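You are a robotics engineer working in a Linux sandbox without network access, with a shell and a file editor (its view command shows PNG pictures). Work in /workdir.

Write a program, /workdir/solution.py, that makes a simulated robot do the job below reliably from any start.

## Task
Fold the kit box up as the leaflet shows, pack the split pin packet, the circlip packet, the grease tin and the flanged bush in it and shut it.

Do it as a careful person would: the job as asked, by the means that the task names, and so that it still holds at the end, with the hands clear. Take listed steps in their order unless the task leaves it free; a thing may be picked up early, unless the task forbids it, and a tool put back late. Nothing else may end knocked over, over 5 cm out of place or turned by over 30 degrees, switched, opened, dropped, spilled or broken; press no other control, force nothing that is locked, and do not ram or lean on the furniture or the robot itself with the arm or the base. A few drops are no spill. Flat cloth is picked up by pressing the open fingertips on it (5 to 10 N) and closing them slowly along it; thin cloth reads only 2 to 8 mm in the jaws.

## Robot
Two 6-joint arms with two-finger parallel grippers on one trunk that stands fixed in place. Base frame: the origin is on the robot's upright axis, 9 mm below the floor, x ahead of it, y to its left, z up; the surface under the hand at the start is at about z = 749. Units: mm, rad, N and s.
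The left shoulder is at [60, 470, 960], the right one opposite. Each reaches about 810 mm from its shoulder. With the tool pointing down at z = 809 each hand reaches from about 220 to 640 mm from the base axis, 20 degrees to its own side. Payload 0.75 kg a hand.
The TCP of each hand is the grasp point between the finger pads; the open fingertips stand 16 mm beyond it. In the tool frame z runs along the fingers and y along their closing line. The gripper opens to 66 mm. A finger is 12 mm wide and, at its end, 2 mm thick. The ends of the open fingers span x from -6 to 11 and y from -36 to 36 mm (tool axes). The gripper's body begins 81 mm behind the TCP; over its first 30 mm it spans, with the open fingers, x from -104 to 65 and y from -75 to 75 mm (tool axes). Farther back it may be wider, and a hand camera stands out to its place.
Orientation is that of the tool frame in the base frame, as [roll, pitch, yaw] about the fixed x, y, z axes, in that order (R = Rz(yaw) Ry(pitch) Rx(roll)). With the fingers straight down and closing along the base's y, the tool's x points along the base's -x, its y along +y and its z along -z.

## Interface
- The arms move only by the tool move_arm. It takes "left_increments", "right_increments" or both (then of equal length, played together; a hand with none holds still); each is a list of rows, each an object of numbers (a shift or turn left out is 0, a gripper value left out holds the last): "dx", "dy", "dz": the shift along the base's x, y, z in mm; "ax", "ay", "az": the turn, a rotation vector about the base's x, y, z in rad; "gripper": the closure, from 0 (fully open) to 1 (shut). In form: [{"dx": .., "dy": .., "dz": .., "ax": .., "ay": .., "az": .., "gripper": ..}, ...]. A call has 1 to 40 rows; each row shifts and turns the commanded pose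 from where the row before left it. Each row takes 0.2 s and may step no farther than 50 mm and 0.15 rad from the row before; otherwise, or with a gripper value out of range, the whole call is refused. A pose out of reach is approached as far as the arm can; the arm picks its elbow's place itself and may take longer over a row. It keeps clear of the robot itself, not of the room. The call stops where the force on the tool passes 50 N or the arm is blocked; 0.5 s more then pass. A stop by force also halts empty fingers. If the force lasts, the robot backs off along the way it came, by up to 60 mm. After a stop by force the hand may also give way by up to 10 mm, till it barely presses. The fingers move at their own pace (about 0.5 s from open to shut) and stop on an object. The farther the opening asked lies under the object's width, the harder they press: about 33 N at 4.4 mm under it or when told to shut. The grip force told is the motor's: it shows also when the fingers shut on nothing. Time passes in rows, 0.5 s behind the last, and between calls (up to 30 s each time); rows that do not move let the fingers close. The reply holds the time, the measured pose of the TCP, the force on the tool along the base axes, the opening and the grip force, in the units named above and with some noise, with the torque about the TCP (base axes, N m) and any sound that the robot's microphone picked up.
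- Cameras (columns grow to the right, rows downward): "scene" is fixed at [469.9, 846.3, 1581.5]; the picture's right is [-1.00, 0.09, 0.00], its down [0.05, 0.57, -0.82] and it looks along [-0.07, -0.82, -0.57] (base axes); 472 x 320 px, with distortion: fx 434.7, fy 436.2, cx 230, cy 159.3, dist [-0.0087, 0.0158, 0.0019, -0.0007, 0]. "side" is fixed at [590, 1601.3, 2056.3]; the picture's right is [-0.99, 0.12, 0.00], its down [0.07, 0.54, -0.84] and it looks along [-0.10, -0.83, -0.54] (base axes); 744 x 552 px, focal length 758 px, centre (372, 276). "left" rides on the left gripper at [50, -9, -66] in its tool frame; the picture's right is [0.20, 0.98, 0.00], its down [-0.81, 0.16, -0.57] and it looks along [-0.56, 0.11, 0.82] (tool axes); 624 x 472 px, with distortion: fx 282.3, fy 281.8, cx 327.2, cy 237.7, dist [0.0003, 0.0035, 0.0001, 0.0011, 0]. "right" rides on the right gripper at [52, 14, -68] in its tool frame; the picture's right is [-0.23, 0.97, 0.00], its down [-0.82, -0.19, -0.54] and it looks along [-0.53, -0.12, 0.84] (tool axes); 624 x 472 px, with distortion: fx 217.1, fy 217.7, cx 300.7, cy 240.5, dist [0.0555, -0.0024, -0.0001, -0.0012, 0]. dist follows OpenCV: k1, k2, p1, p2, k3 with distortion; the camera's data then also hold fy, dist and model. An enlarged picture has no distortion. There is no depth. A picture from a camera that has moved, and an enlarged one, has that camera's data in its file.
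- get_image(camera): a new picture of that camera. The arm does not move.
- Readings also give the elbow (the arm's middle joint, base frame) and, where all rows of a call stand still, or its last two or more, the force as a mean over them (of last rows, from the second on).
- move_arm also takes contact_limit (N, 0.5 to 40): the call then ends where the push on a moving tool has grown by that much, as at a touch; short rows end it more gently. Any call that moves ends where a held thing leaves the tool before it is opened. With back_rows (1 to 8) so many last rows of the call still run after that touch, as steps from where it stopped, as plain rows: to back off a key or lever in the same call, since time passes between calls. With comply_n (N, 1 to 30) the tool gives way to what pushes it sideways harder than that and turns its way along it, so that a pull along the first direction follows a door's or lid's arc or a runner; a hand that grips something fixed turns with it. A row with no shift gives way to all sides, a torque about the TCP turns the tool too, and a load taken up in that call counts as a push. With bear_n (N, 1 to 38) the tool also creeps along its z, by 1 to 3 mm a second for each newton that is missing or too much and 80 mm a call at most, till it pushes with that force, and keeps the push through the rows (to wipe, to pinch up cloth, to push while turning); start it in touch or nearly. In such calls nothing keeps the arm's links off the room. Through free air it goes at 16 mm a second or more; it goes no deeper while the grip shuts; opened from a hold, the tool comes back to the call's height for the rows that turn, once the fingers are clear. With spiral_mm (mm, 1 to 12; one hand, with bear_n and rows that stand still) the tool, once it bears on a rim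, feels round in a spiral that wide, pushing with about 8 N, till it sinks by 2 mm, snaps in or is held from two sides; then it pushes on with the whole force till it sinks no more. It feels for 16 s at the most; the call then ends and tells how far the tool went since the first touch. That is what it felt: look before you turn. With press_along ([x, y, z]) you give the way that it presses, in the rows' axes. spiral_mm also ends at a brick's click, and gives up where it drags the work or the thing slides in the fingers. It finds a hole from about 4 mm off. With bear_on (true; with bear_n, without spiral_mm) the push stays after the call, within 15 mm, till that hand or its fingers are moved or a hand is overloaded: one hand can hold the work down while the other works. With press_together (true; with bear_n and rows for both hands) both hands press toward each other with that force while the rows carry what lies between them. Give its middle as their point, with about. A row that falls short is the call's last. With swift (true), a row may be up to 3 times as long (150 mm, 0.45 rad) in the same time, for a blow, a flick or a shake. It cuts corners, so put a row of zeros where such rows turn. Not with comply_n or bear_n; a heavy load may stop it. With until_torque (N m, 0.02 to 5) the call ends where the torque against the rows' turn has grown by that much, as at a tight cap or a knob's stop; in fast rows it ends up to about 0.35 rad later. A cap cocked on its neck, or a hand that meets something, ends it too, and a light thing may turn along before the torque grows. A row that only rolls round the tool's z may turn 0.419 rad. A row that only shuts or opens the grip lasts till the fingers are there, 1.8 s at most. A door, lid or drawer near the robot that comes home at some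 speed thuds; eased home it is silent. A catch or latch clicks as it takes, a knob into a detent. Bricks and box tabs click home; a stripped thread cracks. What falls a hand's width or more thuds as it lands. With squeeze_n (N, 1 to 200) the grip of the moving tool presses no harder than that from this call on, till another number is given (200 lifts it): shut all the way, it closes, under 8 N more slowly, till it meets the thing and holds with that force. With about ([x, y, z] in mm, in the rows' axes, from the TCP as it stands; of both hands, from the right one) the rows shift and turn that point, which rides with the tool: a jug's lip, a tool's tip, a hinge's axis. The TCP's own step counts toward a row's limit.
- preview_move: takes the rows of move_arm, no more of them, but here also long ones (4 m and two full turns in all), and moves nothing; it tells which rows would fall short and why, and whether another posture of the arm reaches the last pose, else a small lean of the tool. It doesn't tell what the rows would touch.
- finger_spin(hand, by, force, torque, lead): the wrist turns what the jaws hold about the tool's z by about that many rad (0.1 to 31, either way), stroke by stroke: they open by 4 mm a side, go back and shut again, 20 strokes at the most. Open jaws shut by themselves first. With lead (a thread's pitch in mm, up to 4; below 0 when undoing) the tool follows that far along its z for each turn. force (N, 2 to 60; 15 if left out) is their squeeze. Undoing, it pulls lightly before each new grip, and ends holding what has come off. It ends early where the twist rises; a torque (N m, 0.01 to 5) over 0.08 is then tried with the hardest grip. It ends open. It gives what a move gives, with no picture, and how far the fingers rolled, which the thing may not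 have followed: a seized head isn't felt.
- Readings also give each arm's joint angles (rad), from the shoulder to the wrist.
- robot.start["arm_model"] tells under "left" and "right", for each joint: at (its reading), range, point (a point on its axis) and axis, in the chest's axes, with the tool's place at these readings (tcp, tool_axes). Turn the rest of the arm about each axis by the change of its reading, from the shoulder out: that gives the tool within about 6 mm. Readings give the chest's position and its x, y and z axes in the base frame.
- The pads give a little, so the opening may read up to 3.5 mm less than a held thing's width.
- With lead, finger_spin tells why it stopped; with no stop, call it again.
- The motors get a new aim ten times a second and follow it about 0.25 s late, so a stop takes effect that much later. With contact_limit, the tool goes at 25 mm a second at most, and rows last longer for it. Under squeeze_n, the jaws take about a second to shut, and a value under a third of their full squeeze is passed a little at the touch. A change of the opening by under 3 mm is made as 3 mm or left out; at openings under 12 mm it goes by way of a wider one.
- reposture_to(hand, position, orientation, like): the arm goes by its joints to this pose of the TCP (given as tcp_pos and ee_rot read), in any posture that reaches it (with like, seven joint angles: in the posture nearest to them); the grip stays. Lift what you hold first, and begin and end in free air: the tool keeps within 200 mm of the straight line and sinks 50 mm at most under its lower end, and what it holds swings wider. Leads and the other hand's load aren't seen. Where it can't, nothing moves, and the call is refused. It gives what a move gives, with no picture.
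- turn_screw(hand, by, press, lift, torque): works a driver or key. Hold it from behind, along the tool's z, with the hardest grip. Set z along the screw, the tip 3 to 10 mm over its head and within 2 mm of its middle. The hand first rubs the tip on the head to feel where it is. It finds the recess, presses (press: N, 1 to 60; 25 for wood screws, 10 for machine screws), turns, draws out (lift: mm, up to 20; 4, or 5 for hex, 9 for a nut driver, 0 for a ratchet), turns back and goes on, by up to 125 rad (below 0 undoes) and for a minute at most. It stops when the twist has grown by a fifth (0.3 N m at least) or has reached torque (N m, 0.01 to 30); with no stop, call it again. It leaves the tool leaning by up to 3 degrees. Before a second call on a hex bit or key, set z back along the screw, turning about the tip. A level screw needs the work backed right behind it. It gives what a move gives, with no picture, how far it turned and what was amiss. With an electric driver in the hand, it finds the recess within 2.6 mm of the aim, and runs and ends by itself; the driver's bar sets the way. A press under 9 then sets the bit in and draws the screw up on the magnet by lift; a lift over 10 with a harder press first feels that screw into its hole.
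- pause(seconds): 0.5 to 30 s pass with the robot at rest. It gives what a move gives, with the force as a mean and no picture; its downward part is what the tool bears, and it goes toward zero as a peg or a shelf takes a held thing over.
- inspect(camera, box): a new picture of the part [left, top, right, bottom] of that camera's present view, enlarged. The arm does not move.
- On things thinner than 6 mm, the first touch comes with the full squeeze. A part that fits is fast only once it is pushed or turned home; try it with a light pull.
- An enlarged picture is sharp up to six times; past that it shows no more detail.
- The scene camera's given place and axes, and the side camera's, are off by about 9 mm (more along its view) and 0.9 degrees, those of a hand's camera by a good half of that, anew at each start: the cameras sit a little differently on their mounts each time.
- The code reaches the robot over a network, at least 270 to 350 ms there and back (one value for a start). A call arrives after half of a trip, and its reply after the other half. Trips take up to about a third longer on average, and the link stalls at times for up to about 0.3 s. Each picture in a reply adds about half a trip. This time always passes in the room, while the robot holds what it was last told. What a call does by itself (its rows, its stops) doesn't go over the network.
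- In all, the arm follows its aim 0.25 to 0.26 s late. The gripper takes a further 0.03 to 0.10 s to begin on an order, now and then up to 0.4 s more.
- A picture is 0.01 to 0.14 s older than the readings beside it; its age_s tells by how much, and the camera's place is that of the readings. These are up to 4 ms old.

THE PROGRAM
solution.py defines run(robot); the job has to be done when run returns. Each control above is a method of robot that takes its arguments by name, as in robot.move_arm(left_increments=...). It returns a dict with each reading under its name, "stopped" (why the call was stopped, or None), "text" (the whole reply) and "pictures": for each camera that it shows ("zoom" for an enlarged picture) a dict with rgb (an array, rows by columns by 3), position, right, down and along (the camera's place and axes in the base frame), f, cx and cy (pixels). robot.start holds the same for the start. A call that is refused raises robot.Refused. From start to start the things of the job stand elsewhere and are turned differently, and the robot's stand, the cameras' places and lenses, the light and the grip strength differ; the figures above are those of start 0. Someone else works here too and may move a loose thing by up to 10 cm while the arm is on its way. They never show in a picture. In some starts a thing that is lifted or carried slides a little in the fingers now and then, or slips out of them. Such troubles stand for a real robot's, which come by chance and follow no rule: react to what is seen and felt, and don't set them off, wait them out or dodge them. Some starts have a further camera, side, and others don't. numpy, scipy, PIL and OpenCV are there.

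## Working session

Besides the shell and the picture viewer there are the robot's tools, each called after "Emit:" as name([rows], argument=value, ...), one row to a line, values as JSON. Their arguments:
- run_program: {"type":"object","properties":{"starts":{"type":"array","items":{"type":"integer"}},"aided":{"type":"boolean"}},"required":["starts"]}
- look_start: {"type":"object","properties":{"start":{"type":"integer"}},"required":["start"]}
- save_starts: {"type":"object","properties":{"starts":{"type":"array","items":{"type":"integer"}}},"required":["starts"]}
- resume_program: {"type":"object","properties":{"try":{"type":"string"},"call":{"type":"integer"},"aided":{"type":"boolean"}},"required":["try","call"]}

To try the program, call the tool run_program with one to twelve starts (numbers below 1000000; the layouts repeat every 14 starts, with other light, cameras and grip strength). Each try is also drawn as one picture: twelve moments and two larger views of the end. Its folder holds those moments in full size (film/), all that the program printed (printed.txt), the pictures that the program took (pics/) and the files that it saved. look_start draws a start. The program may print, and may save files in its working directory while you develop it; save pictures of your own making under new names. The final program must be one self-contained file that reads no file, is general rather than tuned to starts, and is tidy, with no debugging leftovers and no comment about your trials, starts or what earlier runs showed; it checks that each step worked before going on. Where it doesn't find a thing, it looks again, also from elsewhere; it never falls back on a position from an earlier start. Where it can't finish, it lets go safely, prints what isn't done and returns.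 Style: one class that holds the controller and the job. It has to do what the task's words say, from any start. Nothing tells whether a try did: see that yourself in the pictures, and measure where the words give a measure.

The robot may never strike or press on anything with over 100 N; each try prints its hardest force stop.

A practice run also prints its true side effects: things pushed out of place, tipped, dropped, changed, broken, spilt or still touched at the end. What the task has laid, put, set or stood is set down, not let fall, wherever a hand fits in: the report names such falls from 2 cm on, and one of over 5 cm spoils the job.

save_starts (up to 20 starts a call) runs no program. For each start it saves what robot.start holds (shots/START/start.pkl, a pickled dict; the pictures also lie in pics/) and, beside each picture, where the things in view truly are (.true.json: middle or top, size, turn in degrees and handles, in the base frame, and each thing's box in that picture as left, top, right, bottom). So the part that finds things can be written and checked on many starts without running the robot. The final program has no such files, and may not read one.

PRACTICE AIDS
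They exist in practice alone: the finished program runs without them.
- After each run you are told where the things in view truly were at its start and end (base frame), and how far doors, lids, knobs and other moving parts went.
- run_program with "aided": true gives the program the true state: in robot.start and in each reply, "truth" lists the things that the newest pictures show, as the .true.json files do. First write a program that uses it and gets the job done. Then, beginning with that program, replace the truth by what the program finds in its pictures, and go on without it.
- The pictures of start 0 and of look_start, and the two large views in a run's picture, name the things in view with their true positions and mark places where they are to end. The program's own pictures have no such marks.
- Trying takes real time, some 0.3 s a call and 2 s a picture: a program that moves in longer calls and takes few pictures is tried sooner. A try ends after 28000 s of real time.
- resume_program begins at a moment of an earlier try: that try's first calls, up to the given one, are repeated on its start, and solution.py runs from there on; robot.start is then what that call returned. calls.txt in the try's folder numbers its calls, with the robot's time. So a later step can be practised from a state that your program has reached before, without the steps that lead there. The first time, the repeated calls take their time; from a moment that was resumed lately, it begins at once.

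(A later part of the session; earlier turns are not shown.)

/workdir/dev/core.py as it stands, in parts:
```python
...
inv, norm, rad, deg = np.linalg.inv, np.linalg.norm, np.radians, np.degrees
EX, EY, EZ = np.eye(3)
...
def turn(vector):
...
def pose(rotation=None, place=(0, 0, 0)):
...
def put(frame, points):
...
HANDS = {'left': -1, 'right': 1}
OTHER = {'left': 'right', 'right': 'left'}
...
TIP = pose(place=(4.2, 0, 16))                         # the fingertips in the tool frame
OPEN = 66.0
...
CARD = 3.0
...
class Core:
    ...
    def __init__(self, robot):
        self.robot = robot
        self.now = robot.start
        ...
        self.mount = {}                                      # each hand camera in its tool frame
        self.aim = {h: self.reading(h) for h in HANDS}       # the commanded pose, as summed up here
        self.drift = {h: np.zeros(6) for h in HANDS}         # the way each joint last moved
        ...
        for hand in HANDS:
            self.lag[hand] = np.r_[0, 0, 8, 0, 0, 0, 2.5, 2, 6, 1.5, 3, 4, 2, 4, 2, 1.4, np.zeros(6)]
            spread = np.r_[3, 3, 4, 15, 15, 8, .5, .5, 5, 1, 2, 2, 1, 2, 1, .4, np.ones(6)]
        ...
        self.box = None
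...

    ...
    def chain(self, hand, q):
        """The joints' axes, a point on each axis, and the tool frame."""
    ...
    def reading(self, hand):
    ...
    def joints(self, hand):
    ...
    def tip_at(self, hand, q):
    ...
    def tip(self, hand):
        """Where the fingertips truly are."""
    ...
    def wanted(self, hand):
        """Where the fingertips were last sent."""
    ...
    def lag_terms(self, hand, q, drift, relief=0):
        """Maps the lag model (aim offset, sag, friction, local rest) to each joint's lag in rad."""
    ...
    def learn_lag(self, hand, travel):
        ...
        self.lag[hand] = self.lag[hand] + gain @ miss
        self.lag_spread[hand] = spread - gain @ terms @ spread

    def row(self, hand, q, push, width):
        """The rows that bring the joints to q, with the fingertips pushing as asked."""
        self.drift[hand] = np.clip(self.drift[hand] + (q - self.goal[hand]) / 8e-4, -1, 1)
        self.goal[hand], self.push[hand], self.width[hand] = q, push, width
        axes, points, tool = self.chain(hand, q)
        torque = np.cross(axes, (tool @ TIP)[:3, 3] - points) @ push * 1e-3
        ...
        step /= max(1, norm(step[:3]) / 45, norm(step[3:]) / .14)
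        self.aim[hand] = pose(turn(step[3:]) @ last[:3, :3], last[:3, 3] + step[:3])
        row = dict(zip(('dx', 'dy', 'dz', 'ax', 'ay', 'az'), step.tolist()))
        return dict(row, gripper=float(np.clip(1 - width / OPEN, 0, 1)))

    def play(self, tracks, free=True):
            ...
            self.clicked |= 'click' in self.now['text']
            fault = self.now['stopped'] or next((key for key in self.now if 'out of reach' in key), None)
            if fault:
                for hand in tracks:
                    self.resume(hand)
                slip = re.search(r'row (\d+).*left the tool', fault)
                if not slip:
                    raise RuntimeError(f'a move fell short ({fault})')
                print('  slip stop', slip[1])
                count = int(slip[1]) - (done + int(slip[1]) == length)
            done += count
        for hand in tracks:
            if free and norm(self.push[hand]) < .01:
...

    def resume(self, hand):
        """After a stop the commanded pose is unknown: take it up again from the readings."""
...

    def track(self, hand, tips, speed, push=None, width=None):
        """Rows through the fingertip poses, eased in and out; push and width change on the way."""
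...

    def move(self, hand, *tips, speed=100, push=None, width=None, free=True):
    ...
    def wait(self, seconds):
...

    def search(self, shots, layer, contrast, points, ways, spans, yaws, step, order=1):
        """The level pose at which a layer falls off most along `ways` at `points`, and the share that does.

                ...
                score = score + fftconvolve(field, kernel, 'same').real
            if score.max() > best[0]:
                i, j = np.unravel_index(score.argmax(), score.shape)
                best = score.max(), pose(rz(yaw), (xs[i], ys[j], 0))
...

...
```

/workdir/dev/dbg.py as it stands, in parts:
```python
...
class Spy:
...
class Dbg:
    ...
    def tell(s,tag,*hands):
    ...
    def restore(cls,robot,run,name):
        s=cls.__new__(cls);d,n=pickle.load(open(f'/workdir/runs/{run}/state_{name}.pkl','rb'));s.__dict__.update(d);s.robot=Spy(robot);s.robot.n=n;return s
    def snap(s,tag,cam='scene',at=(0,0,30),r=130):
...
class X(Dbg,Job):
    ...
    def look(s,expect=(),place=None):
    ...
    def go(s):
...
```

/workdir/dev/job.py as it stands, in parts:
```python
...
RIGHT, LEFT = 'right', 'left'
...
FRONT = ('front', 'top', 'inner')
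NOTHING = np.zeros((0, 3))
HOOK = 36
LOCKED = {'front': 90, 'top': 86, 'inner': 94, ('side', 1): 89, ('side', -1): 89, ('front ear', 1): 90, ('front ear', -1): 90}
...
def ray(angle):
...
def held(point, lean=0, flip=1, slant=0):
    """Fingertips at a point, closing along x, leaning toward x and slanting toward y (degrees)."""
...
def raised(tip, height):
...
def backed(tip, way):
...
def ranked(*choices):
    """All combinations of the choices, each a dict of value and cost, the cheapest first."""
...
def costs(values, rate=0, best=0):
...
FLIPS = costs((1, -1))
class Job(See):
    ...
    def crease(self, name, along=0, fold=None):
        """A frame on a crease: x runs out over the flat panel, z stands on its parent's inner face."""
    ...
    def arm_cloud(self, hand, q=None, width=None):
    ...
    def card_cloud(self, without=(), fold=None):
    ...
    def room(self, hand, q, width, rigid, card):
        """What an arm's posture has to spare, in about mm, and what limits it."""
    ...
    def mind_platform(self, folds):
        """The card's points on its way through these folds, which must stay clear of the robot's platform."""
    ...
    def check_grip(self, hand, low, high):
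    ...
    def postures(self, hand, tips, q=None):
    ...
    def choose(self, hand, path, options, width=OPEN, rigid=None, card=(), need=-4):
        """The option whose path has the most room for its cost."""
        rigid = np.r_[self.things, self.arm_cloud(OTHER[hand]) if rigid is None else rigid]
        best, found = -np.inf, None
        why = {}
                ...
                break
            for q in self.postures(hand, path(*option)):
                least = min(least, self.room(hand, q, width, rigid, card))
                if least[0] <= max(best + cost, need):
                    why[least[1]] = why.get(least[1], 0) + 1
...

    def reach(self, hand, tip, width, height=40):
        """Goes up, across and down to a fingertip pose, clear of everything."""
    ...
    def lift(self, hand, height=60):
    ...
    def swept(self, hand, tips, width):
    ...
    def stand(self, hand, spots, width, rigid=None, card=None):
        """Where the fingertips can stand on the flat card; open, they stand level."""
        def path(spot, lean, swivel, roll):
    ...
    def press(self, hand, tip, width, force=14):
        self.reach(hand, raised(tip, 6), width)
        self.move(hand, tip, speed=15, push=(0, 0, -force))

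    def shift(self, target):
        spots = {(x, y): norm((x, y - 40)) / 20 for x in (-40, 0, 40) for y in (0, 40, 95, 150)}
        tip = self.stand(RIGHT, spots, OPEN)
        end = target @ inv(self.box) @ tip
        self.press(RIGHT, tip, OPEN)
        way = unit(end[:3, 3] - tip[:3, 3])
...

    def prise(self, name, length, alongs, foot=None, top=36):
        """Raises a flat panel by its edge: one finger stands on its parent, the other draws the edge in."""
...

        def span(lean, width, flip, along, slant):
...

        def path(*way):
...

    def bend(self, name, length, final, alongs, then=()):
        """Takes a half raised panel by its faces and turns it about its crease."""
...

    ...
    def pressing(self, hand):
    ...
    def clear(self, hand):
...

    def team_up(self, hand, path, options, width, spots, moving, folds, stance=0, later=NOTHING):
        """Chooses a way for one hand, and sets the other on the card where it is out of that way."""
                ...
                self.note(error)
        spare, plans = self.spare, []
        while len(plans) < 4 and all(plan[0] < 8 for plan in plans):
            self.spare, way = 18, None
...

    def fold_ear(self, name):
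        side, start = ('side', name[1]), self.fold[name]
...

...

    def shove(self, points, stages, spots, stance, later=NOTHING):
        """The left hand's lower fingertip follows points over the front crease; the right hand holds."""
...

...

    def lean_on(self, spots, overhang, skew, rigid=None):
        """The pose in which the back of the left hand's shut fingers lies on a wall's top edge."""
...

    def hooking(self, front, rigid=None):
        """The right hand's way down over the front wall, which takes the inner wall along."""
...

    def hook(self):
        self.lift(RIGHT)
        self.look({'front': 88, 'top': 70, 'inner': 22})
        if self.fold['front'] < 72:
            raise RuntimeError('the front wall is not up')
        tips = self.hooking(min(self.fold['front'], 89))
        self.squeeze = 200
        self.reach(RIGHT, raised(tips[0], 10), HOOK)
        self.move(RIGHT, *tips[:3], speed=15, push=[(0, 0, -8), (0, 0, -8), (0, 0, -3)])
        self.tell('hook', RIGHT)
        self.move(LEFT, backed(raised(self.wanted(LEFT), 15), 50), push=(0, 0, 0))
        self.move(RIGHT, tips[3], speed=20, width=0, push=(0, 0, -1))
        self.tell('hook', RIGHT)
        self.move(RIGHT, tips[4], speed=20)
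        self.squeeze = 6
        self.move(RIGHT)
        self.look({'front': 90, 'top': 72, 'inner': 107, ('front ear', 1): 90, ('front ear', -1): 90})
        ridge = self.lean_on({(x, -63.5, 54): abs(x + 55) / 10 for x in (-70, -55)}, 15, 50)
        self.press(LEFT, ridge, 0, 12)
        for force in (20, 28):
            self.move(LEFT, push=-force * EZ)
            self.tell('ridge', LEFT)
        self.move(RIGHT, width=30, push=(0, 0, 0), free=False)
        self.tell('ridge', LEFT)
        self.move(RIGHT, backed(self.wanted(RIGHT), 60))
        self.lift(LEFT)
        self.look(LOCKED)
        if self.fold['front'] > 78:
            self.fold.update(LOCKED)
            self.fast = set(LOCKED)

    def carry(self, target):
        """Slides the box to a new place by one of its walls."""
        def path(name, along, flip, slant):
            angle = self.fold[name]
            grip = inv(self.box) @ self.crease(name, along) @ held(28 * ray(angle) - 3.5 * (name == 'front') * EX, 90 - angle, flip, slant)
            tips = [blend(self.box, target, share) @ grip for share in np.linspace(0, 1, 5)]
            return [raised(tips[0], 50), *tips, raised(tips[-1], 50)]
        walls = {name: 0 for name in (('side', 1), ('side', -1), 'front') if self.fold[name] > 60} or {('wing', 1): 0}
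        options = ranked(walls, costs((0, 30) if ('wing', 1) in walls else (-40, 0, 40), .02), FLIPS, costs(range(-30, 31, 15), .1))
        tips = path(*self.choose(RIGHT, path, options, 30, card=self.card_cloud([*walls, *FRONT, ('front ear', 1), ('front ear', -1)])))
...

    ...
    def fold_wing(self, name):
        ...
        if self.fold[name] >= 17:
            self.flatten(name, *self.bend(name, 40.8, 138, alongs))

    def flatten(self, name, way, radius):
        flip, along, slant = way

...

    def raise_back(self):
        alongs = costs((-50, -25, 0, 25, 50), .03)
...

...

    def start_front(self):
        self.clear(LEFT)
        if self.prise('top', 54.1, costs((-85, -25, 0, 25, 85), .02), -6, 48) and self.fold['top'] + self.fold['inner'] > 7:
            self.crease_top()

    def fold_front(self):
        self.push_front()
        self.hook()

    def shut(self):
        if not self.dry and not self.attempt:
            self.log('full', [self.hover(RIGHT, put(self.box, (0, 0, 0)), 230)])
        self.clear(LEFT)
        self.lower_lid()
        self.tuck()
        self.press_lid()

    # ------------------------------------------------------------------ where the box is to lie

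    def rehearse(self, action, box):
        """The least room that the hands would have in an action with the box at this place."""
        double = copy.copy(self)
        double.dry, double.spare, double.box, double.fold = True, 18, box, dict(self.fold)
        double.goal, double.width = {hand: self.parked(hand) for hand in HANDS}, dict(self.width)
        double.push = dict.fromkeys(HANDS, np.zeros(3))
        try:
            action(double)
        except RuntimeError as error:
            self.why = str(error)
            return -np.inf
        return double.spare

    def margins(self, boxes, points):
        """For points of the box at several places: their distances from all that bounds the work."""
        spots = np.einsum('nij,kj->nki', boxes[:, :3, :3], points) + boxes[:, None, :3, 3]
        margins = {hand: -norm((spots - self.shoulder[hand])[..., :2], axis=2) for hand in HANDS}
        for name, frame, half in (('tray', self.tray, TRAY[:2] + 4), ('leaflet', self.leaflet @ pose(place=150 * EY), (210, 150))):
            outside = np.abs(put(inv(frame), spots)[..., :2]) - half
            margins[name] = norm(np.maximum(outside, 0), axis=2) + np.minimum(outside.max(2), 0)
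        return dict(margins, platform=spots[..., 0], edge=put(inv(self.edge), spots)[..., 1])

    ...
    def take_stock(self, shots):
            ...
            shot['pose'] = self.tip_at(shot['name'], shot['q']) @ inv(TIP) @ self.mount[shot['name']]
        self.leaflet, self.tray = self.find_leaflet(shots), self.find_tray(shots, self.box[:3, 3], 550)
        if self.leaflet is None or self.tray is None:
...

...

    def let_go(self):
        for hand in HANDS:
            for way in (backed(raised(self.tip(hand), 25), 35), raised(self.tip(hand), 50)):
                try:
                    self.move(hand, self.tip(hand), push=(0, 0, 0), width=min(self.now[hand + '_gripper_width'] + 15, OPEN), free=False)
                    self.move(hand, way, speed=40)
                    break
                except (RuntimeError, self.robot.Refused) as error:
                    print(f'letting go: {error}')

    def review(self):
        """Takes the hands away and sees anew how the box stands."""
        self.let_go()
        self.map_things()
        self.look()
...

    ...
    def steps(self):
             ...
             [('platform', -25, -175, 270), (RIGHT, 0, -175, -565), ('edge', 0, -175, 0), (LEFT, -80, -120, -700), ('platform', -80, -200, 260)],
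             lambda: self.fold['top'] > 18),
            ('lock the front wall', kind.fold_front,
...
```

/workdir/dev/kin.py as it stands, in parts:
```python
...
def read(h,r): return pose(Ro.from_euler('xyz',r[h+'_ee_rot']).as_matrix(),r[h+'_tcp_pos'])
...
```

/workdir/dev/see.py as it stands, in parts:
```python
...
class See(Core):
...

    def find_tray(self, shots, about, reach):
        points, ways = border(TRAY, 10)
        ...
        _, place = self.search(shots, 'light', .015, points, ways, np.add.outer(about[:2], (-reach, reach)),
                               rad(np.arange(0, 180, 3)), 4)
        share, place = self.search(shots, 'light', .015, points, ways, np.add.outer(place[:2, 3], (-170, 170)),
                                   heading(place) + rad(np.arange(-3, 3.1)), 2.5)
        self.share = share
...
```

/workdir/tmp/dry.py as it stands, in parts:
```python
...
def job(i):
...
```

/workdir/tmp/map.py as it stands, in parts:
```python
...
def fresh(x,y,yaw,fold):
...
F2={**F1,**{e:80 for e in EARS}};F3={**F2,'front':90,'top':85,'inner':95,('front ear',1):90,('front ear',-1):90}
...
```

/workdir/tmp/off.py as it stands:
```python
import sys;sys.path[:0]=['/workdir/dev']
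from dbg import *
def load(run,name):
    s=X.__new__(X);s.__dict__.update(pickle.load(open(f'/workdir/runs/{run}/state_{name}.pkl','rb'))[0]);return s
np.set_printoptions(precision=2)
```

```bash
cd /workdir; cat > tmp/lg.py <<'E'
import sys,pickle,glob;sys.path[:0]=['/workdir/dev']
from dbg import *
np.set_printoptions(precision=2)
run=glob.glob('/workdir/runs/'+sys.argv[1])[0];a,b=map(int,sys.argv[2:4])
s=X.__new__(X);s.__dict__.update(pickle.load(open(sorted(glob.glob(run+'/state_*.pkl'))[0],'rb'))[0])
f=open(run+'/lag.pkl','rb')
while 1:
    try: r=pickle.load(f)
    except EOFError: break
    if a<=r['n']<=b:
        ax,pt,T=s.chain(r['h'],r['q']);J=np.cross(ax,(T@TIP)[:3,3]-pt)*1e-3
        print(r['n'],r['h'][0],r['q'],'F',np.linalg.lstsq(J,r['t'],rcond=None)[0].round(),'p',r['p'].round(),'e',(r['e']*1e3).round(),'emm',(r['e']@J*1e3).round())
E
python3 tmp/lg.py 076_start127 368 380; python3 tmp/lg.py 076_start127 437 441; sed -n '438,440p' runs/076_start127/calls.txt | cut -c1-200
```

```text
368 r [ 0.5   0.56  2.13  1.26  0.83 -2.4 ] F [ 2.  0. -2.] p [0. 0. 0.] e [ -6.  16. -11. -10.  13.   5.] emm [ 0. -1. -3.]
369 r [ 0.51  0.57  2.12  1.24  0.81 -2.4 ] F [-6. -2. 48.] p [  0.   0. -30.] e [ -0. -56. -20.  30.  53.  24.] emm [11. 17. 31.]
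371 l [-0.3  -0.23  1.69  0.16  1.78  0.53] F [ 0. -0. -2.] p [0. 0. 0.] e [ 672. -441. -149.  -50. 1071. 1698.] emm [-218.  241.  181.]
372 l [ 0.18 -0.09  0.97  0.63  2.08  1.9 ] F [-2. -0. -4.] p [0. 0. 0.] e [-1.  5. -4. 27. 11. 41.] emm [-3.  3.  1.]
373 r [ 0.51  0.53  2.09  1.27  0.85 -2.38] F [ 1.  0. -3.] p [0. 0. 0.] e [ -1. -27. -26.  29.  47.  21.] emm [ 9. 14. 23.]
374 r [ 0.44  0.38  2.11  1.14  0.94 -2.24] F [ 1.  1. -3.] p [0. 0. 0.] e [ 2.  3. -9. 27. 27. 13.] emm [-1.  6.  6.]
377 l [-0.13 -0.27  1.41  0.19  1.83  1.2 ] F [ 2. -1.  2.] p [0. 0. 0.] e [ -21.  -72.   80.   78. -112.   70.] emm [ 2. 11.  3.]
378 l [-0.26 -0.23  1.71  0.01  1.49  0.77] F [-0.  0.  1.] p [0. 0. 0.] e [ 44. -77.  65.  16. -90. 211.] emm [ 3. 18.  7.]
379 l [-0.27 -0.18  1.76 -0.03  1.45  0.65] F [1. 0. 1.] p [0. 0. 0.] e [ 83. -44.  38. -91. -54. 247.] emm [3. 8. 4.]
380 l [-0.28 -0.15  1.8  -0.08  1.45  0.54] F [0. 1. 1.] p [0. 0. 0.] e [ 115.  -23.   31. -176.  -37.  292.] emm [ 2. -0.  1.]
437 r [ 0.47  0.57  2.12  1.28  0.8  -2.43] F [ 0.  6. 34.] p [  0.   0. -30.] e [ -5. -60.   2.  77.  48. -21.] emm [12. 16. 32.]
441 r [ 0.47  0.57  2.13  1.31  0.8  -2.46] F [ 1.  0. -1.] p [0. 0. 0.] e [ -3.   8.   3.  25.   4. -32.] emm [-0.  1. -1.]
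438 895.6 s move_arm
439 896.8 s move_arm
440 897.8 s move_arm
```

```bash
cd /workdir; grep -rhi "left the tool" runs/*/printed.txt runs/*/full.txt 2>/dev/null | cut -c1-400 | head -3; grep -c "slip stop" runs/07[56]*/full.txt | tr '\n' ' '
```

```text
ERROR RuntimeError('a move fell short (stopped in row 5 (right hand): the held thing left the tool; the commanded pose is now the measured one)') [('run', 6), ('hook', 354), ('move', 302), ('play', 43), ('play', 263)]
ERROR RuntimeError('a move fell short (stopped in row 6 (right hand): the held thing left the tool; the commanded pose is now the measured one)') [('run', 9), ('move', 306), ('play', 43), ('play', 263)]
runs/075_start112/full.txt:0 runs/075_start114/full.txt:0 runs/075_start117/full.txt:1 runs/075_start120/full.txt:0 runs/076_start126/full.txt:0 runs/076_start127/full.txt:0 runs/076_start128/full.txt:0 runs/076_start129/full.txt:0 runs/076_start132/full.txt:0 runs/076_start134/full.txt:0 runs/076_start136/full.txt:0 runs/076_start138/full.txt:0 runs/076_start139/full.txt:0 
```

```bash
cd /workdir; python3 tmp/lg.py 076_start126 391 406; python3 tmp/lg.py 076_start138 407 421 | grep ' l '; grep -B2 -A2 "slip stop" runs/075_start117/full.txt | cut -c1-150
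```

```text
391 l [-1.04  0.95  0.96  0.22  0.54 -2.03] F [-3. -0.  4.] p [ 2. -2. -2.] e [-16.   2. -17.   3.   4.  -8.] emm [-7. -9.  6.]
392 r [0.43 0.61 1.78 0.48 0.91 1.  ] F [-0. -0. -2.] p [0. 0. 0.] e [  5.  18. -20. -30.  16.  24.] emm [-0. -2. -5.]
393 r [0.43 0.5  1.75 0.46 1.04 1.07] F [ 0.  0. -3.] p [0. 0. 0.] e [  5.  33. -22.  -2.  18.   1.] emm [-2.  2. -8.]
398 r [0.62 0.19 2.02 0.36 0.96 2.44] F [ 3.  1. -1.] p [0. 0. 0.] e [-39.  55. -60.  55.  92. -75.] emm [ 3.  1. -1.]
399 r [0.63 0.24 2.09 0.37 0.81 2.41] F [0. 1. 2.] p [0. 0. 0.] e [-32.  10. -42.  24.  75. -43.] emm [ 5. -1.  7.]
400 r [0.63 0.24 2.09 0.36 0.8  2.42] F [ 3.  1. -1.] p [0. 0. 0.] e [-27.  30. -40.  21.  67. -38.] emm [ 2. -2. -0.]
401 r [0.64 0.24 2.1  0.35 0.79 2.43] F [ 2.  2. -1.] p [0. 0. 0.] e [-24.  28. -37.  18.  59. -33.] emm [ 3. -2. -1.]
402 r [0.64 0.23 2.1  0.35 0.77 2.44] F [ 2.  2. -2.] p [0. 0. 0.] e [-20.  24. -30.  16.  46. -26.] emm [ 2. -1. -1.]
404 l [-1.03  0.94  0.95  0.22  0.52 -2.03] F [ 0. -1. -1.] p [0. 0. 0.] e [-2. 15. -8. -2. -0.  1.] emm [-1. -1. -7.]
405 l [-1.04  0.78  1.11  0.24  0.54 -2.05] F [ 3. -6. -1.] p [0. 0. 0.] e [ -1.  21. -10.  19.  -7. -18.] emm [ 2. -1. -9.]
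406 r [0.66 0.27 2.14 0.38 0.68 2.41] F [-1.  0.  3.] p [0. 0. 0.] e [ 3.  9.  6. -0. -4.  4.] emm [-3. -2. -4.]
407 l [-0.82  0.97  0.95 -0.48  0.71 -0.74] F [ 4. -3. 11.] p [ 0. -3. -2.] e [  2. -26. -12.  -3. -12. -13.] emm [ 8. -6. 23.]
419 l [-0.81  0.97  0.94 -0.48  0.71 -0.69] F [ 1. -2. -4.] p [0. 0. 0.] e [ 1. 12. -9. -1.  1. 15.] emm [ 1.  0. -5.]
420 l [-0.81  0.82  1.04 -0.48  0.75 -0.73] F [ 2. -8. -6.] p [0. 0. 0.] e [-13.  23. -16.  -4.  -6.  -9.] emm [-5. -8. -8.]
[555] prised: box[0 0 0] y0 t0 Lw=24 | r [-106.4 188. 12.7] e[0.2 1. 2.7] F[-10 1 29] w58 g9
[556] prised: box[0 0 0] y0 t0 Lw=57 | r [-98.9 188.5 21.3] e[1.6 1.6 2.5] F[14 -4 43] w52 g6
  slip stop 3
[565] look 0.49: box[ 0 -1 0] y0 t0 Lw=26
   choose r (-1, 14, 20, 10) wrist 9
```

```bash
cd /workdir; cp dev/core.py tmp/core_v3.py; cp dev/job.py tmp/job_v3.py; cp dev/see.py tmp/see_v3.py; cat > tmp/ed.py <<'E'
def sub(path,*pairs):
    t=open(path).read()
    for a,b in zip(pairs[::2],pairs[1::2]):
        if isinstance(a,tuple):
            i=t.index(a[0]);j=t.index(a[1],i+1);t=t[:i]+b+t[j:]
        else:
            assert t.count(a)==1,(t.count(a),a);t=t.replace(a,b)
    open(path,'w').write(t)
E
cat > tmp/e1.py <<'E'
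from ed import sub
sub('/workdir/dev/core.py',
"""            self.lag[hand] = np.r_[0, 0, 8, 0, 0, 0, 2.5""","""            self.lag[hand] = np.r_[np.zeros(6), 2.5""",
"""{h: self.reading(h) for h in HANDS}       # the commanded pose, as summed up here""","""{h: pose(place=8 * EZ) @ self.reading(h) for h in HANDS}      # the commanded pose""",
"""        self.lag_spread[hand] = spread - gain @ terms @ spread
""","""        self.lag_spread[hand] = spread - gain @ terms @ spread
        self.advance(hand, self.lag[hand][:6] * np.repeat((1, 1e-3), 3))
        self.lag[hand][:6] = 0

    def advance(self, hand, step):
        self.aim[hand] = pose(turn(step[3:]) @ self.aim[hand][:3, :3], self.aim[hand][:3, 3] + step[:3])
""",
"""        self.aim[hand] = pose(turn(step[3:]) @ last[:3, :3], last[:3, 3] + step[:3])
""","""        self.advance(hand, step)
""",
("""            fault = self.now['stopped'] or""","""            done += count"""),
"""            fault = self.now['stopped']
            if fault:
                for hand in HANDS:
                    if hand in tracks or hand + ' hand' in fault:
                        self.resume(hand, hand + ' hand' in fault)
                slip = re.search(r'row (\\d+).*left the tool', fault)
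                if not slip:
                    raise RuntimeError(f"a move was {fault.split(' (the')[0]}")
                print('  slip stop', slip[1])
                count = int(slip[1]) - (done + int(slip[1]) == length)
""",
"""        for hand in tracks:
            if free and norm(self.push[hand]) < .01:
""","""        for hand in tracks:
            if hand + ' hand out of reach' in self.now['text']:
                print('  out of reach', hand)
                self.resume(hand, False)
                if norm((self.tip(hand) - self.tip_at(hand, tracks[hand][-1][0]))[:3, 3]) > 12:
                    raise RuntimeError(f'the {hand} hand fell short')
            elif free and norm(self.push[hand]) < .01:
""",
("""    def resume(self, hand):""","""    def track("""),
"""    def resume(self, hand, reset):
        \"\"\"Takes the commanded pose up again after a stop: it was reset to the reading, or is reckoned from it.\"\"\"
        q = self.goal[hand] = self.joints(hand)
        self.push[hand], self.aim[hand] = np.zeros(3), self.reading(hand)
        if not reset:
            self.aim[hand] = self.chain(hand, q - self.lag_terms(hand, q, self.drift[hand]) @ self.lag[hand])[2]
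            self.lag_spread[hand][:6, :6] += np.diag([6, 6, 6, 20, 20, 20]) ** 2

""",
"""spans, yaws, step, order=1):""","""spans, yaws, step, order=1, taken=()):""",
"""        With order 2 a rise counts as much as a fall.\"\"\"""","""        With order 2 a rise counts as much as a fall. `taken` lists places and radii that are left out.\"\"\"""",
"""            if score.max() > best[0]:
""","""            for place, radius in taken:
                score[np.hypot(xs[:, None] - place[0], ys - place[1]) < radius] = -1
            if score.max() > best[0]:
""")
sub('/workdir/dev/see.py',
"""    def find_tray(self, shots, about, reach):""","""    def find_tray(self, shots, about, reach, taken=()):""",
"""rad(np.arange(0, 180, 3)), 4)""","""rad(np.arange(0, 180, 3)), 4, taken=taken)""",
"""rad(np.arange(-3, 3.1)), 2.5)""","""rad(np.arange(-3, 3.1)), 2.5, taken=taken)""")
sub('/workdir/dev/job.py',
"""self.find_tray(shots, self.box[:3, 3], 550)""","""self.find_tray(shots, self.box[:3, 3], 550, taken)""",
"""        self.leaflet, self.tray = self.find_leaflet""","""        taken = [(put(self.box, (0, y, 0)), 185) for y in (-100, 0, 100, 200)]
        self.leaflet, self.tray = self.find_leaflet""",
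"""        \"\"\"The option whose path has the most room for its cost.\"\"\"
        rigid = np.r_[self.things, self.arm_cloud(OTHER[hand]) if rigid is None else rigid]
""","""        \"\"\"The option whose path has the most room for its cost; `rigid` may hold a cloud for each of its poses.\"\"\"
        rigid = self.arm_cloud(OTHER[hand]) if rigid is None else rigid
        clouds = [np.r_[self.things, cloud] for cloud in (rigid if isinstance(rigid, list) else [rigid])]
""",
"""            for q in self.postures(hand, path(*option)):
                least = min(least, self.room(hand, q, width, rigid, card))
""","""            for q, cloud in zip(self.postures(hand, path(*option)), itertools.cycle(clouds)):
                least = min(least, self.room(hand, q, width, cloud, card))
""",
"""        self.move(hand, tip, speed=15, push=(0, 0, -force))
""","""        self.move(hand, tip, speed=15, push=(0, 0, -force))
        self.ease(hand)

    def ease(self, hand, most=33):
        if not self.dry and self.now[hand + '_force'][2] > most + 2:
            self.move(hand, push=self.push[hand] * most / self.now[hand + '_force'][2])
""",
("""    def prise(self""","""    def bend("""),
'''    def span(self, name, foot, lean, width, flip, along, slant):
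        """One fingertip stands on a panel's parent; the other lies farther out, raised by the lean."""
        low = CARD / 2 + 5 * abs(np.sin(rad(slant))) * np.cos(rad(lean)) + 2 * np.sin(rad(max(lean, 0)))
        return self.crease(name, along) @ held(np.array([foot, 0, low]) + width / 2 * ray(lean), -lean, flip, slant)

    def catch(self, name, length, foot, way):
        """Stands astride a flat panel and shuts on its edge."""
        down = self.span(name, foot, (-2.3, -3, -1.6)[self.attempt % 3], length - foot, *way)
        self.squeeze = 200
        self.reach(RIGHT, raised(down, 5), OPEN)
        self.move(RIGHT, down, speed=10, push=-12 * EZ)
        self.tell('down', RIGHT)
        self.move(RIGHT, width=length - foot - 2)
        self.move(RIGHT, push=-24 * EZ)
        self.tell('caught', RIGHT)
        self.ease(RIGHT, 30)
        return 1.08 * self.push[RIGHT] - 4 * self.crease(name)[:3, 0]

    def prise(self, name, length, alongs, top=36):
        """Raises a flat panel by its edge: one finger stands on its parent, the other draws the edge in."""
        foot = length - 58

        def path(*way):
            return [self.span(name, foot, lean, 58 + foot * lean / 90, *way) for lean in np.linspace(0, top, 6)]
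        way = self.choose(RIGHT, path, ranked(FLIPS, alongs, costs(range(-20, 21, 10), .2)), card=self.card_cloud([name]))
        tips, push, raised_by = path(*way), self.catch(name, length, foot, way), 0
        for self.squeeze, part in ((11, tips[1:3]), (8, tips[3:])):
            self.move(RIGHT, *part, speed=20, push=push, width=length)
            self.tell('prised', RIGHT)
            raised_by += 11.5 * (self.dry or self.now['right_grasp_force'] > 2.5)
        back = [self.span(name, foot, lean, OPEN - 2, *way) for lean in (*np.linspace(top, 20, 4), 0)]
        self.move(RIGHT, push=-8 * EZ)
        self.move(RIGHT, tips[-1], back[0], speed=7, width=(length - foot / 2, OPEN), push=-3 * EZ)
        self.move(RIGHT, *back[1:-1], speed=30)
        self.move(RIGHT, raised(back[-2], 8), speed=20, push=(0, 0, 0))
        self.move(RIGHT, raised(back[-1], 50))
        self.look({name: raised_by})

''',
("""        spare, plans = self.spare, []
        while len(plans) < 4""","""    def fold_ear("""),
'''        way, stand = self.pair(hand, path, options, width, later, card,
                               lambda clouds: self.stand(holder, spots, stance, np.concatenate(clouds), sweep))
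        self.clear(hand)
        if self.pressing(holder):
            self.lift(holder)
        self.press(holder, stand, stance, 25 if stance else 14)
        return way

''',
"""    def team_up(self""",'''    def pair(self, hand, path, options, width, rigid, card, partner):
        """A way for one hand, and what `partner` chooses for the other beside it."""
        spare, plans = self.spare, []
        while len(plans) < 6 and all(plan[0] < 8 for plan in plans):
            self.spare, way = 18, None
            try:
                way = self.choose(hand, path, options, width, rigid, card)
                other = partner([self.arm_cloud(hand, q, width) for q in self.postures(hand, path(*way))])
                plans.append((self.spare, way, other))
            except RuntimeError:
                plans += [(-np.inf, None, None)] * (2 if way else 6)
            options = [option for option in options if option[1] != way]
        least, way, other = max(plans, key=lambda plan: plan[0])
        self.spare = min(spare, least)
        if way is None:
            raise RuntimeError('the hands have no room')
        return way, other

    def team_up(self''',
("""    def shove(self""","""    def lean_on("""),
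'''    def start_front(self):
        """Creases the front wall's top first: the right hand prises the edge up, the left sweeps it over."""
        points = 49.2 * EX + [(76, 0, 45), (72, 0, 6), (38, 0, 6), (31, 0, 20), (22, 0, 33), 41 * ray(70), 43 * ray(86)]

        def sweep(along, lean, slant):
            return [self.crease('front', along) @ held(point - 22 * ray(-lean), lean, 1, slant) for point in points]

        def hold(*way):
            return [self.span('top', -6, lean, width, *way) for lean, width in ((0, 60), (10, 59.4), (19, 58.8), (21, OPEN), (36, OPEN))]

        def partner(clouds):
            options = ranked(FLIPS, costs((0, 25), .08, 25), costs(range(-20, 21, 10), .2))
            return self.choose(RIGHT, hold, options, OPEN, [*clouds[:1] * 2, np.r_[clouds[1], clouds[2]], clouds[2], np.r_[clouds[4], clouds[6]]], card)
        card = self.card_cloud(FRONT)
        self.mind_platform([{'top': 25, 'inner': 10}])
        options = ranked(costs((-80, -60), .05, -80), costs(range(30, 56, 5), .2, 40), costs(range(-40, 21, 10), .15))
        left, right = self.pair(LEFT, sweep, options, 44, NOTHING, card, partner)
        self.clear(RIGHT)
        if self.pressing(LEFT):
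            self.lift(LEFT)
        self.reach(LEFT, sweep(*left)[0], 44, 0)
        push, self.squeeze = self.catch('top', 54.1, -6, right), 11
        self.move(RIGHT, *hold(*right)[1:3], speed=20, push=push, width=54)
        self.tell('prised', RIGHT)
        if not self.dry and self.now['right_grasp_force'] < 2.5 and self.fold['top'] + self.fold['inner'] < 10:
            raise RuntimeError('the edge did not come up')
        self.box = self.box @ pose(place=EY * (self.box[:3, 1] @ (self.tip(RIGHT) - self.wanted(RIGHT))[:3, 3]))
        tips = sweep(*left)
        self.move(LEFT, *tips[1:3], speed=40, free=False)
        self.tell('under', LEFT, RIGHT)
        self.move(RIGHT, push=push / 2)
        self.move(RIGHT, *hold(*right)[2:4], speed=7, width=(57, OPEN))
        self.move(RIGHT, hold(*right)[4], speed=30)
        self.move(RIGHT, push=-19 * EZ)
        self.ease(RIGHT, 28)
        self.tell('leaned', LEFT, RIGHT)
        self.move(LEFT, *tips[3:], speed=20, push=[6 * self.crease('front')[:3, :3] @ ray(a) for a in (105, 120, 135, 150)])
        self.tell('top', LEFT, RIGHT)
        self.move(LEFT, *tips[-2:2:-1], raised(tips[1], 6), tips[0], speed=40, push=(0, 0, 0), free=False)
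        self.move(RIGHT, push=-3 * EZ)
        self.move(RIGHT, hold(*right)[3], speed=30)
        self.lift(RIGHT)
        self.look({'top': 32, 'inner': 4})

    def push_front(self):
        """The left hand's lower fingertip raises the front wall and then bears on it; the right hand holds the floor."""
        front, top, inner = (self.fold[name] for name in FRONT)
        stages = np.array([(front, top, inner), *((angle, top + 20, inner + 5) for angle in np.linspace(front + 6, 80, 5)), (83, 90, inner + 5)])
        stages[:, 1] -= np.maximum(stages.sum(1) - 170, 0)
        points = [49.2 * ray(a) + 7 * ray(b) + 17 * ray(c) - 2 * ray(c + 90) for a, b, c in stages.cumsum(1)]
        points.insert(0, points[0] + (48 * EX if front < 25 else 20 * ray(30)))

        def path(along, first, more, slant):
            leans = np.interp([point[0] for point in points], (-25, 70), (first + more, first))
            tips = [self.crease('front', along) @ held(point - OPEN / 2 * ray(-lean), lean, 1, slant)
                    for point, lean in zip(points, leans)]
            return [raised(tips[0], 50), *tips]
        options = ranked(costs((-80, -60), .1, -80), costs(range(30, 56, 5), .2, 40), costs((0, 10, 20), .1), costs(range(-40, 21, 10), .15))
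        options = [option for option in options if sum(option[1][1:3]) <= 60]
        spots = {(x, y): abs(x + 20) / 40 + y / 5 for x in (-50, -20, 20, 50) for y in (10, 25, 40)}
        hook = self.hooking(86, self.swept(LEFT, [self.crease('front', -70) @ held((-40, 0, 80), 30, 1, -10)], OPEN))
        folds = [dict(zip(FRONT, stage)) for stage in stages[::2]]
        tips = path(*self.team_up(LEFT, path, options, OPEN, spots, FRONT, folds, OPEN, self.swept(RIGHT, hook, HOOK)))[1:]
        self.reach(LEFT, tips[0], OPEN)
        pushes = [force * self.crease('front')[:3, :3] @ ray(angle + 135) for force, angle in zip((0, 2, 4, 4, 4, 4), stages[:, 0])]
        self.move(LEFT, *tips[1:4], speed=25, push=pushes[:3])
        self.tell('front', LEFT, RIGHT)
        self.move(LEFT, *tips[4:], speed=30, push=pushes[3:] + [-6 * EZ])
        for turn_number in range(4):
            self.tell('front', LEFT, RIGHT)
            self.look(dict(zip(FRONT, stages[-1])))
            if 81 < self.fold['front'] < 89 or turn_number == 3:
                break
            step = np.clip(49.2 * (ray(self.fold['front']) - ray(85))[0], -8, 14)
            self.move(LEFT, pose(place=step * self.box[:3, 1]) @ self.wanted(LEFT), speed=20)

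''',
("""    def hook(self):""","""    def carry("""),
'''    def hook(self):
        """The right hand rolls the inner wall down and pinches it; the left presses its tabs home."""
        self.lift(RIGHT)
        self.look({name: self.fold[name] for name in FRONT})
        if self.fold['front'] < 72:
            raise RuntimeError('the front wall is not up')
        tips = self.hooking(min(self.fold['front'], 87))
        self.squeeze, self.clicked = 200, False
        self.reach(RIGHT, raised(tips[0], 10), HOOK)
        self.move(RIGHT, *tips[:3], speed=15, push=[(0, 0, -8), (0, 0, -8), (0, 0, -3)])
        self.tell('hook', RIGHT)
        self.move(LEFT, backed(raised(self.wanted(LEFT), 15), 50), push=(0, 0, 0))
        self.move(RIGHT, tips[3], speed=20, width=0, push=(0, 0, -1))
        self.tell('hook', RIGHT)
        self.move(RIGHT, tips[4], speed=20)
        self.check_grip(RIGHT, 7, 24)
        self.squeeze = 6
        self.move(RIGHT)
        self.look({'front': 90, 'top': 68, 'inner': 111, ('front ear', 1): 90, ('front ear', -1): 90})
        self.press(LEFT, self.lean_on({(x, -63.5, 54): abs(x + 55) / 10 for x in (-70, -55)}, 15, 50), 0, 12)
        for force, squeeze in ((20, 6), (26, 6), (12, 30), (26, 4)):
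            self.tell('ridge', LEFT, RIGHT)
            self.move(LEFT, push=-force * EZ)
            if self.clicked:
                break
            self.squeeze = squeeze
            self.move(RIGHT, push=(8 - force) * EZ)
        self.move(RIGHT, width=14, push=(0, 0, 0), free=False)
        self.tell('ridge', LEFT, RIGHT)
        if not (self.clicked or self.dry):
            raise RuntimeError('the tabs did not click')
        self.move(RIGHT, width=30, free=False)
        self.move(RIGHT, backed(self.wanted(RIGHT), 60))
        self.lift(LEFT)
        self.look(LOCKED)
        if self.fold['front'] > 78:
            self.fold.update(LOCKED)
            self.fast = set(LOCKED)

''',
("""    def flatten(self""","""    def raise_back("""),
'''    def flatten(self, name, way):
        """With one finger standing on the lid, the other presses a wing flat so that it will stand square."""
        def stages(*rows):
            return [self.span(name, -47, lean, width, *way) for lean, width in rows], [row[1] for row in rows]
        tips, widths = stages((33, 33), (22, 26), (5, 20))
        self.move(RIGHT, self.wanted(RIGHT), tips[0], speed=15, width=(5, widths[0]), free=False)
        self.move(RIGHT, push=-15 * EZ)
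        self.tell('stood', RIGHT)
        self.move(RIGHT, *tips, speed=15, width=widths)
        self.tell('flat', RIGHT)
        self.wait(4)
        tips, widths = stages((5, 20), (20, 28), (22, OPEN))
        self.move(RIGHT, *tips, speed=20, width=widths, push=-3 * EZ)
        self.lift(RIGHT, 70)
        self.look({name: 97})

''',
"""            self.flatten(name, *self.bend(name, 40.8, 138, alongs))""","""            self.flatten(name, self.bend(name, 40.8, 138, alongs)[0])""",
("""    def start_front(self):
        self.clear(LEFT)""","""    def fold_front("""),"",
("""    def let_go(self):""","""    def review("""),
'''    def let_go(self):
        """Frees the hands, last the one that holds the box down."""
        for hand in sorted(HANDS, key=self.pressing):
            width = min(self.now[hand + '_gripper_width'] + (15 if self.fast or hand == LEFT else OPEN), OPEN)
            for way in (backed(raised(self.tip(hand), 25), 35), raised(self.tip(hand), 50)):
                try:
                    self.move(hand, self.tip(hand), push=(0, 0, 0), free=False)
                    self.move(hand, raised(self.wanted(hand), 5), width=width, free=False)
                    self.move(hand, way, speed=40)
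                    break
                except (RuntimeError, self.robot.Refused) as error:
                    print(f'letting go: {error}')

''',
"""lambda: self.fold['top'] > 18),""","""lambda: sum(self.fold[name] for name in FRONT) > 24),""",
)
E
cd tmp; python3 e1.py; python3 - <<'E'
import re
t=open('/workdir/dev/dbg.py').read()
t=t.replace("s.robot=Spy(robot);s.robot.n=n;return s","s.robot=Spy(robot);s.robot.n=n;s.__dict__.pop('last',0);return s")
open('/workdir/dev/dbg.py','w').write(t)
E
cd ..; cat > solution.py <<'E'
import sys;sys.path[:0]=['/workdir/dev']
from dbg import *
@guarded
def run(robot):
    s=X.restore(robot,'076_start129','281')
    s.go()
E
cd tmp; time FROM=6 TO=8 python3 dry.py
```

```text
0 (269,-138,-136): ->(374,-176,-140)[(16,-2),(19,5),(20,-99),(22,4),(23,-1)]!2 cfw5 ->(386,-188,-130)[(24,-2),(25,9)] lfw9 12s
1 (300,-205,-140): cfw FAIL the card would meet the platform 2s
2 (290,-85,-145): ->(374,-188,-155)[(10,-99),(11,4),(11,-99),(11,-99),(11,-99),(11,-99)] cfw3 lfw8 6s
3 (308,-150,-95): cfw FAIL the card would meet the platform 3s
4 (301,-158,-121): ->(374,-200,-145)[(11,-99),(12,-99),(13,-99),(14,-99),(14,4),(14,-99)] cfw3 ->(386,-176,-150)[(11,0),(15,3),(16,-1),(18,-99),(22,2),(24,-2)] lfw3 24s
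5 (402,-77,-121): ->(386,-176,-155)[(11,-99),(11,-3),(12,-99),(12,-99),(12,1),(12,-99)] cfw1 lfw9 7s
6 (302,-199,-142): ->(458,-272,-115)[(28,1),(30,-99),(34,-99),(34,3),(38,-4),(39,9)]!7 cfw8 ->(398,-236,-120)[(26,7)] lfw6 18s
7 (355,-266,-106): cfw FAIL the card would meet the platform 1s
8 (341,-181,-128): cfw FAIL the card would meet the platform 3s
9 (357,-153,-129): ->(374,-176,-150)[(8,2),(9,-99),(9,-99),(9,-99),(9,5),(10,-99)] cfw4 ->(374,-140,-155)[(10,8)] lfw7 8s
10 (372,-288,-97): cfw FAIL the hands have no room 3s
11 (343,-208,-101): cfw FAIL the card would meet the platform 1s
12 (314,-124,-106): cfw FAIL the card would meet the platform 3s
13 (362,-285,-101): cfw FAIL the hands have no room 1s
real	0m50.594s
user	1m36.630s
sys	0m1.442s
```

```bash
cd /workdir/tmp; sed -n '30,60p' map.py; cat > w2.py <<'E'
from map import *
def tr(s,f):
    s.loud=True;ch=Job.choose
    def c(self,*a,**k):
        try: return ch(self,*a,**k)
        except RuntimeError as e: print('    x',e);raise
    Job.choose=c
    try: f(s);print(' ok',s.spare)
    except RuntimeError as e: print(' FAIL',e)
    Job.choose=ch
if __name__=='__main__':
    for a in sys.argv[2:]:
        p=eval(a);print(p);s=fresh(*p,{'start_front':F2,'fold_front':{**F2,'top':32,'inner':4}}[sys.argv[1]]);s.things=NOTHING;tr(s,getattr(X,sys.argv[1]))
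E
python3 w2.py start_front 374,-176,-150 386,-248,-125 440,-260,-105
```

```text
        e=str(e);return 'T' if 'hands' in e else {'room':'lr','way':'wW','reach':'cC'}[[k for k in('room','way','reach') if k in e][0]]['right' in e]
XS=range(440,259,-30);YS=range(-100,-301,-40);YAWS=(-105,-120,-135,-150)
if __name__=='__main__':
    with Pool(2) as p:
        for name in sys.argv[1:] or STEPS:
            t=time.time();r=np.array(p.map(one,[(name,x,y,w) for x in XS for w in YAWS for y in YS],4)).reshape(len(XS),len(YAWS),-1)
            print(name,YAWS,'y -100..-300',round(time.time()-t),'s')
            for x,row in zip(XS,r): print(' ',x,'  '.join(''.join(c) for c in row),flush=True)
(374, -176, -150)
   choose l (-80, 40, -20)  18
   choose r (1, 0, 20) wrist 5
   choose l (-80, 35, -20)  18
   choose r (1, 0, 20) wrist 5
   choose l (-80, 45, -20)  18
   choose r (1, 25, 0) thing 5
   choose l (-60, 40, -20)  18
   choose r (1, 25, 0) thing -2
   choose l (-80, 40, -30)  18
   choose r (1, 25, 0) thing -1
   choose l (-80, 30, -20)  18
   choose r (1, 0, 20) thing 4
 ok 4.82175535137349
(386, -248, -125)
   choose l (-80, 35, -40) bench 15
    x the right hand has no room {'platform': 3, 'limits': 8, 'thing': 5, 'wrist': 4}
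   choose l (-80, 30, -40) bench 16
    x the right hand has no room {'platform': 3, 'limits': 8, 'thing': 5, 'wrist': 4}
   choose l (-80, 40, -40) bench 13
    x the right hand has no room {'platform': 3, 'limits': 8, 'thing': 5, 'wrist': 4}
 FAIL the hands have no room
(440, -260, -105)
    x the left hand has no room {'platform': 45, 'limits': 34, 'wrist': 5}
 FAIL the hands have no room
```

```bash
cd /workdir/tmp; cat > w3.py <<'E'
from map import *
for p in ((374,-176,-150),(386,-248,-125),(440,-260,-105)):
    s=fresh(*p,F2);s.things=NOTHING;print(p)
    points = 49.2 * EX + [(76, 0, 45), (72, 0, 6), (38, 0, 6), (31, 0, 20), (22, 0, 33), 41 * ray(70), 43 * ray(86)]
    def sweep(along, lean, slant,twist): return [s.crease('front', along) @pose(rz(rad(twist)),point)@ held(- 15 * ray(-lean), lean, 1, slant) for point in points]
    def hold(*way): return [s.span('top', -6, lean, width, *way) for lean, width in ((0, 60), (10, 59.4), (19, 58.8), (21, OPEN), (36, OPEN))]
    card=s.card_cloud(FRONT);res=[]
    for lw in itertools.product((-80,),(30,40,50),(-30,-15,0,15),(-60,-45,-30,-15,0,15)):
        qs=list(s.postures(L,sweep(*lw)));r=min(s.room(L,q,30,NOTHING,card) for q in qs)
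        if r[0]<3: continue
        cl=[s.arm_cloud(L,q,30) for q in qs];cl=[cl[0],cl[0],np.r_[cl[1],cl[2]],cl[2],np.r_[cl[4],cl[6]]]
        for rw in itertools.product((1,-1),(0,25),(-10,0,10)):
            rr=[s.room(R,q,OPEN,c,card) for q,c in zip(s.postures(R,hold(*rw)),cl)]
            res.append((min(r[0],min(rr)[0],15)-abs(lw[2])/10-abs(lw[3])/15-abs(rw[2])/5,lw,'%s%d'%(r[1],r[0]),rw,['%s%d'%(b[:2],a) for a,b in rr]))
    for x in sorted(res)[::-1][:5]: print('  ',*x[1:])
E
python3 w3.py
```

```text
(374, -176, -150)
   (-80, 50, -15, 0) wrist15 (1, 0, 0) ['th6', 'ca25', 'th9', 'th9', 'th9']
   (-80, 50, 0, -15) wrist10 (1, 0, 0) ['th5', 'th14', 'th7', 'th7', 'th8']
   (-80, 50, 15, -45) wrist21 (1, 0, 0) ['th8', 'th14', 'th12', 'th13', 'ca10']
   (-80, 50, 0, -15) wrist10 (1, 25, 0) ['th11', 'ca5', 'ca5', 'ca5', 'ca5']
   (-80, 50, -15, 0) wrist15 (1, 25, 0) ['ca13', 'ca5', 'ca5', 'ca5', 'ca5']
(386, -248, -125)
   (-80, 50, 0, -45) wrist6 (1, 0, 0) ['pl5', 'pl20', 'th9', 'th10', 'th0']
   (-80, 50, -15, -30) wrist11 (1, 0, 0) ['th0', 'th18', 'th13', 'th13', 'th0']
   (-80, 40, -30, -15) wrist15 (1, 0, 0) ['th-1', 'th9', 'th2', 'th3', 'th2']
   (-80, 50, 0, -60) limits18 (1, 0, 0) ['th0', 'pl20', 'th-1', 'th0', 'th-2']
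   (-80, 40, -30, -15) wrist15 (1, 25, -10) ['pl0', 'th10', 'th5', 'th6', 'th-1']
(440, -260, -105)
   (-80, 50, -15, -60) limits10 (-1, 0, 10) ['wr12', 'ca13', 'ca13', 'ca13', 'ca13']
   (-80, 30, -15, -30) limits8 (-1, 0, 10) ['wr12', 'ca13', 'th10', 'th11', 'th10']
   (-80, 40, -30, -30) wrist8 (-1, 0, 10) ['wr12', 'ca13', 'ca13', 'ca13', 'ca13']
   (-80, 40, -15, -45) wrist7 (-1, 0, 10) ['wr12', 'ca13', 'ca13', 'ca13', 'ca13']
   (-80, 30, -30, -30) limits7 (-1, 0, 10) ['wr12', 'ca13', 'ca13', 'ca13', 'ca13']
```

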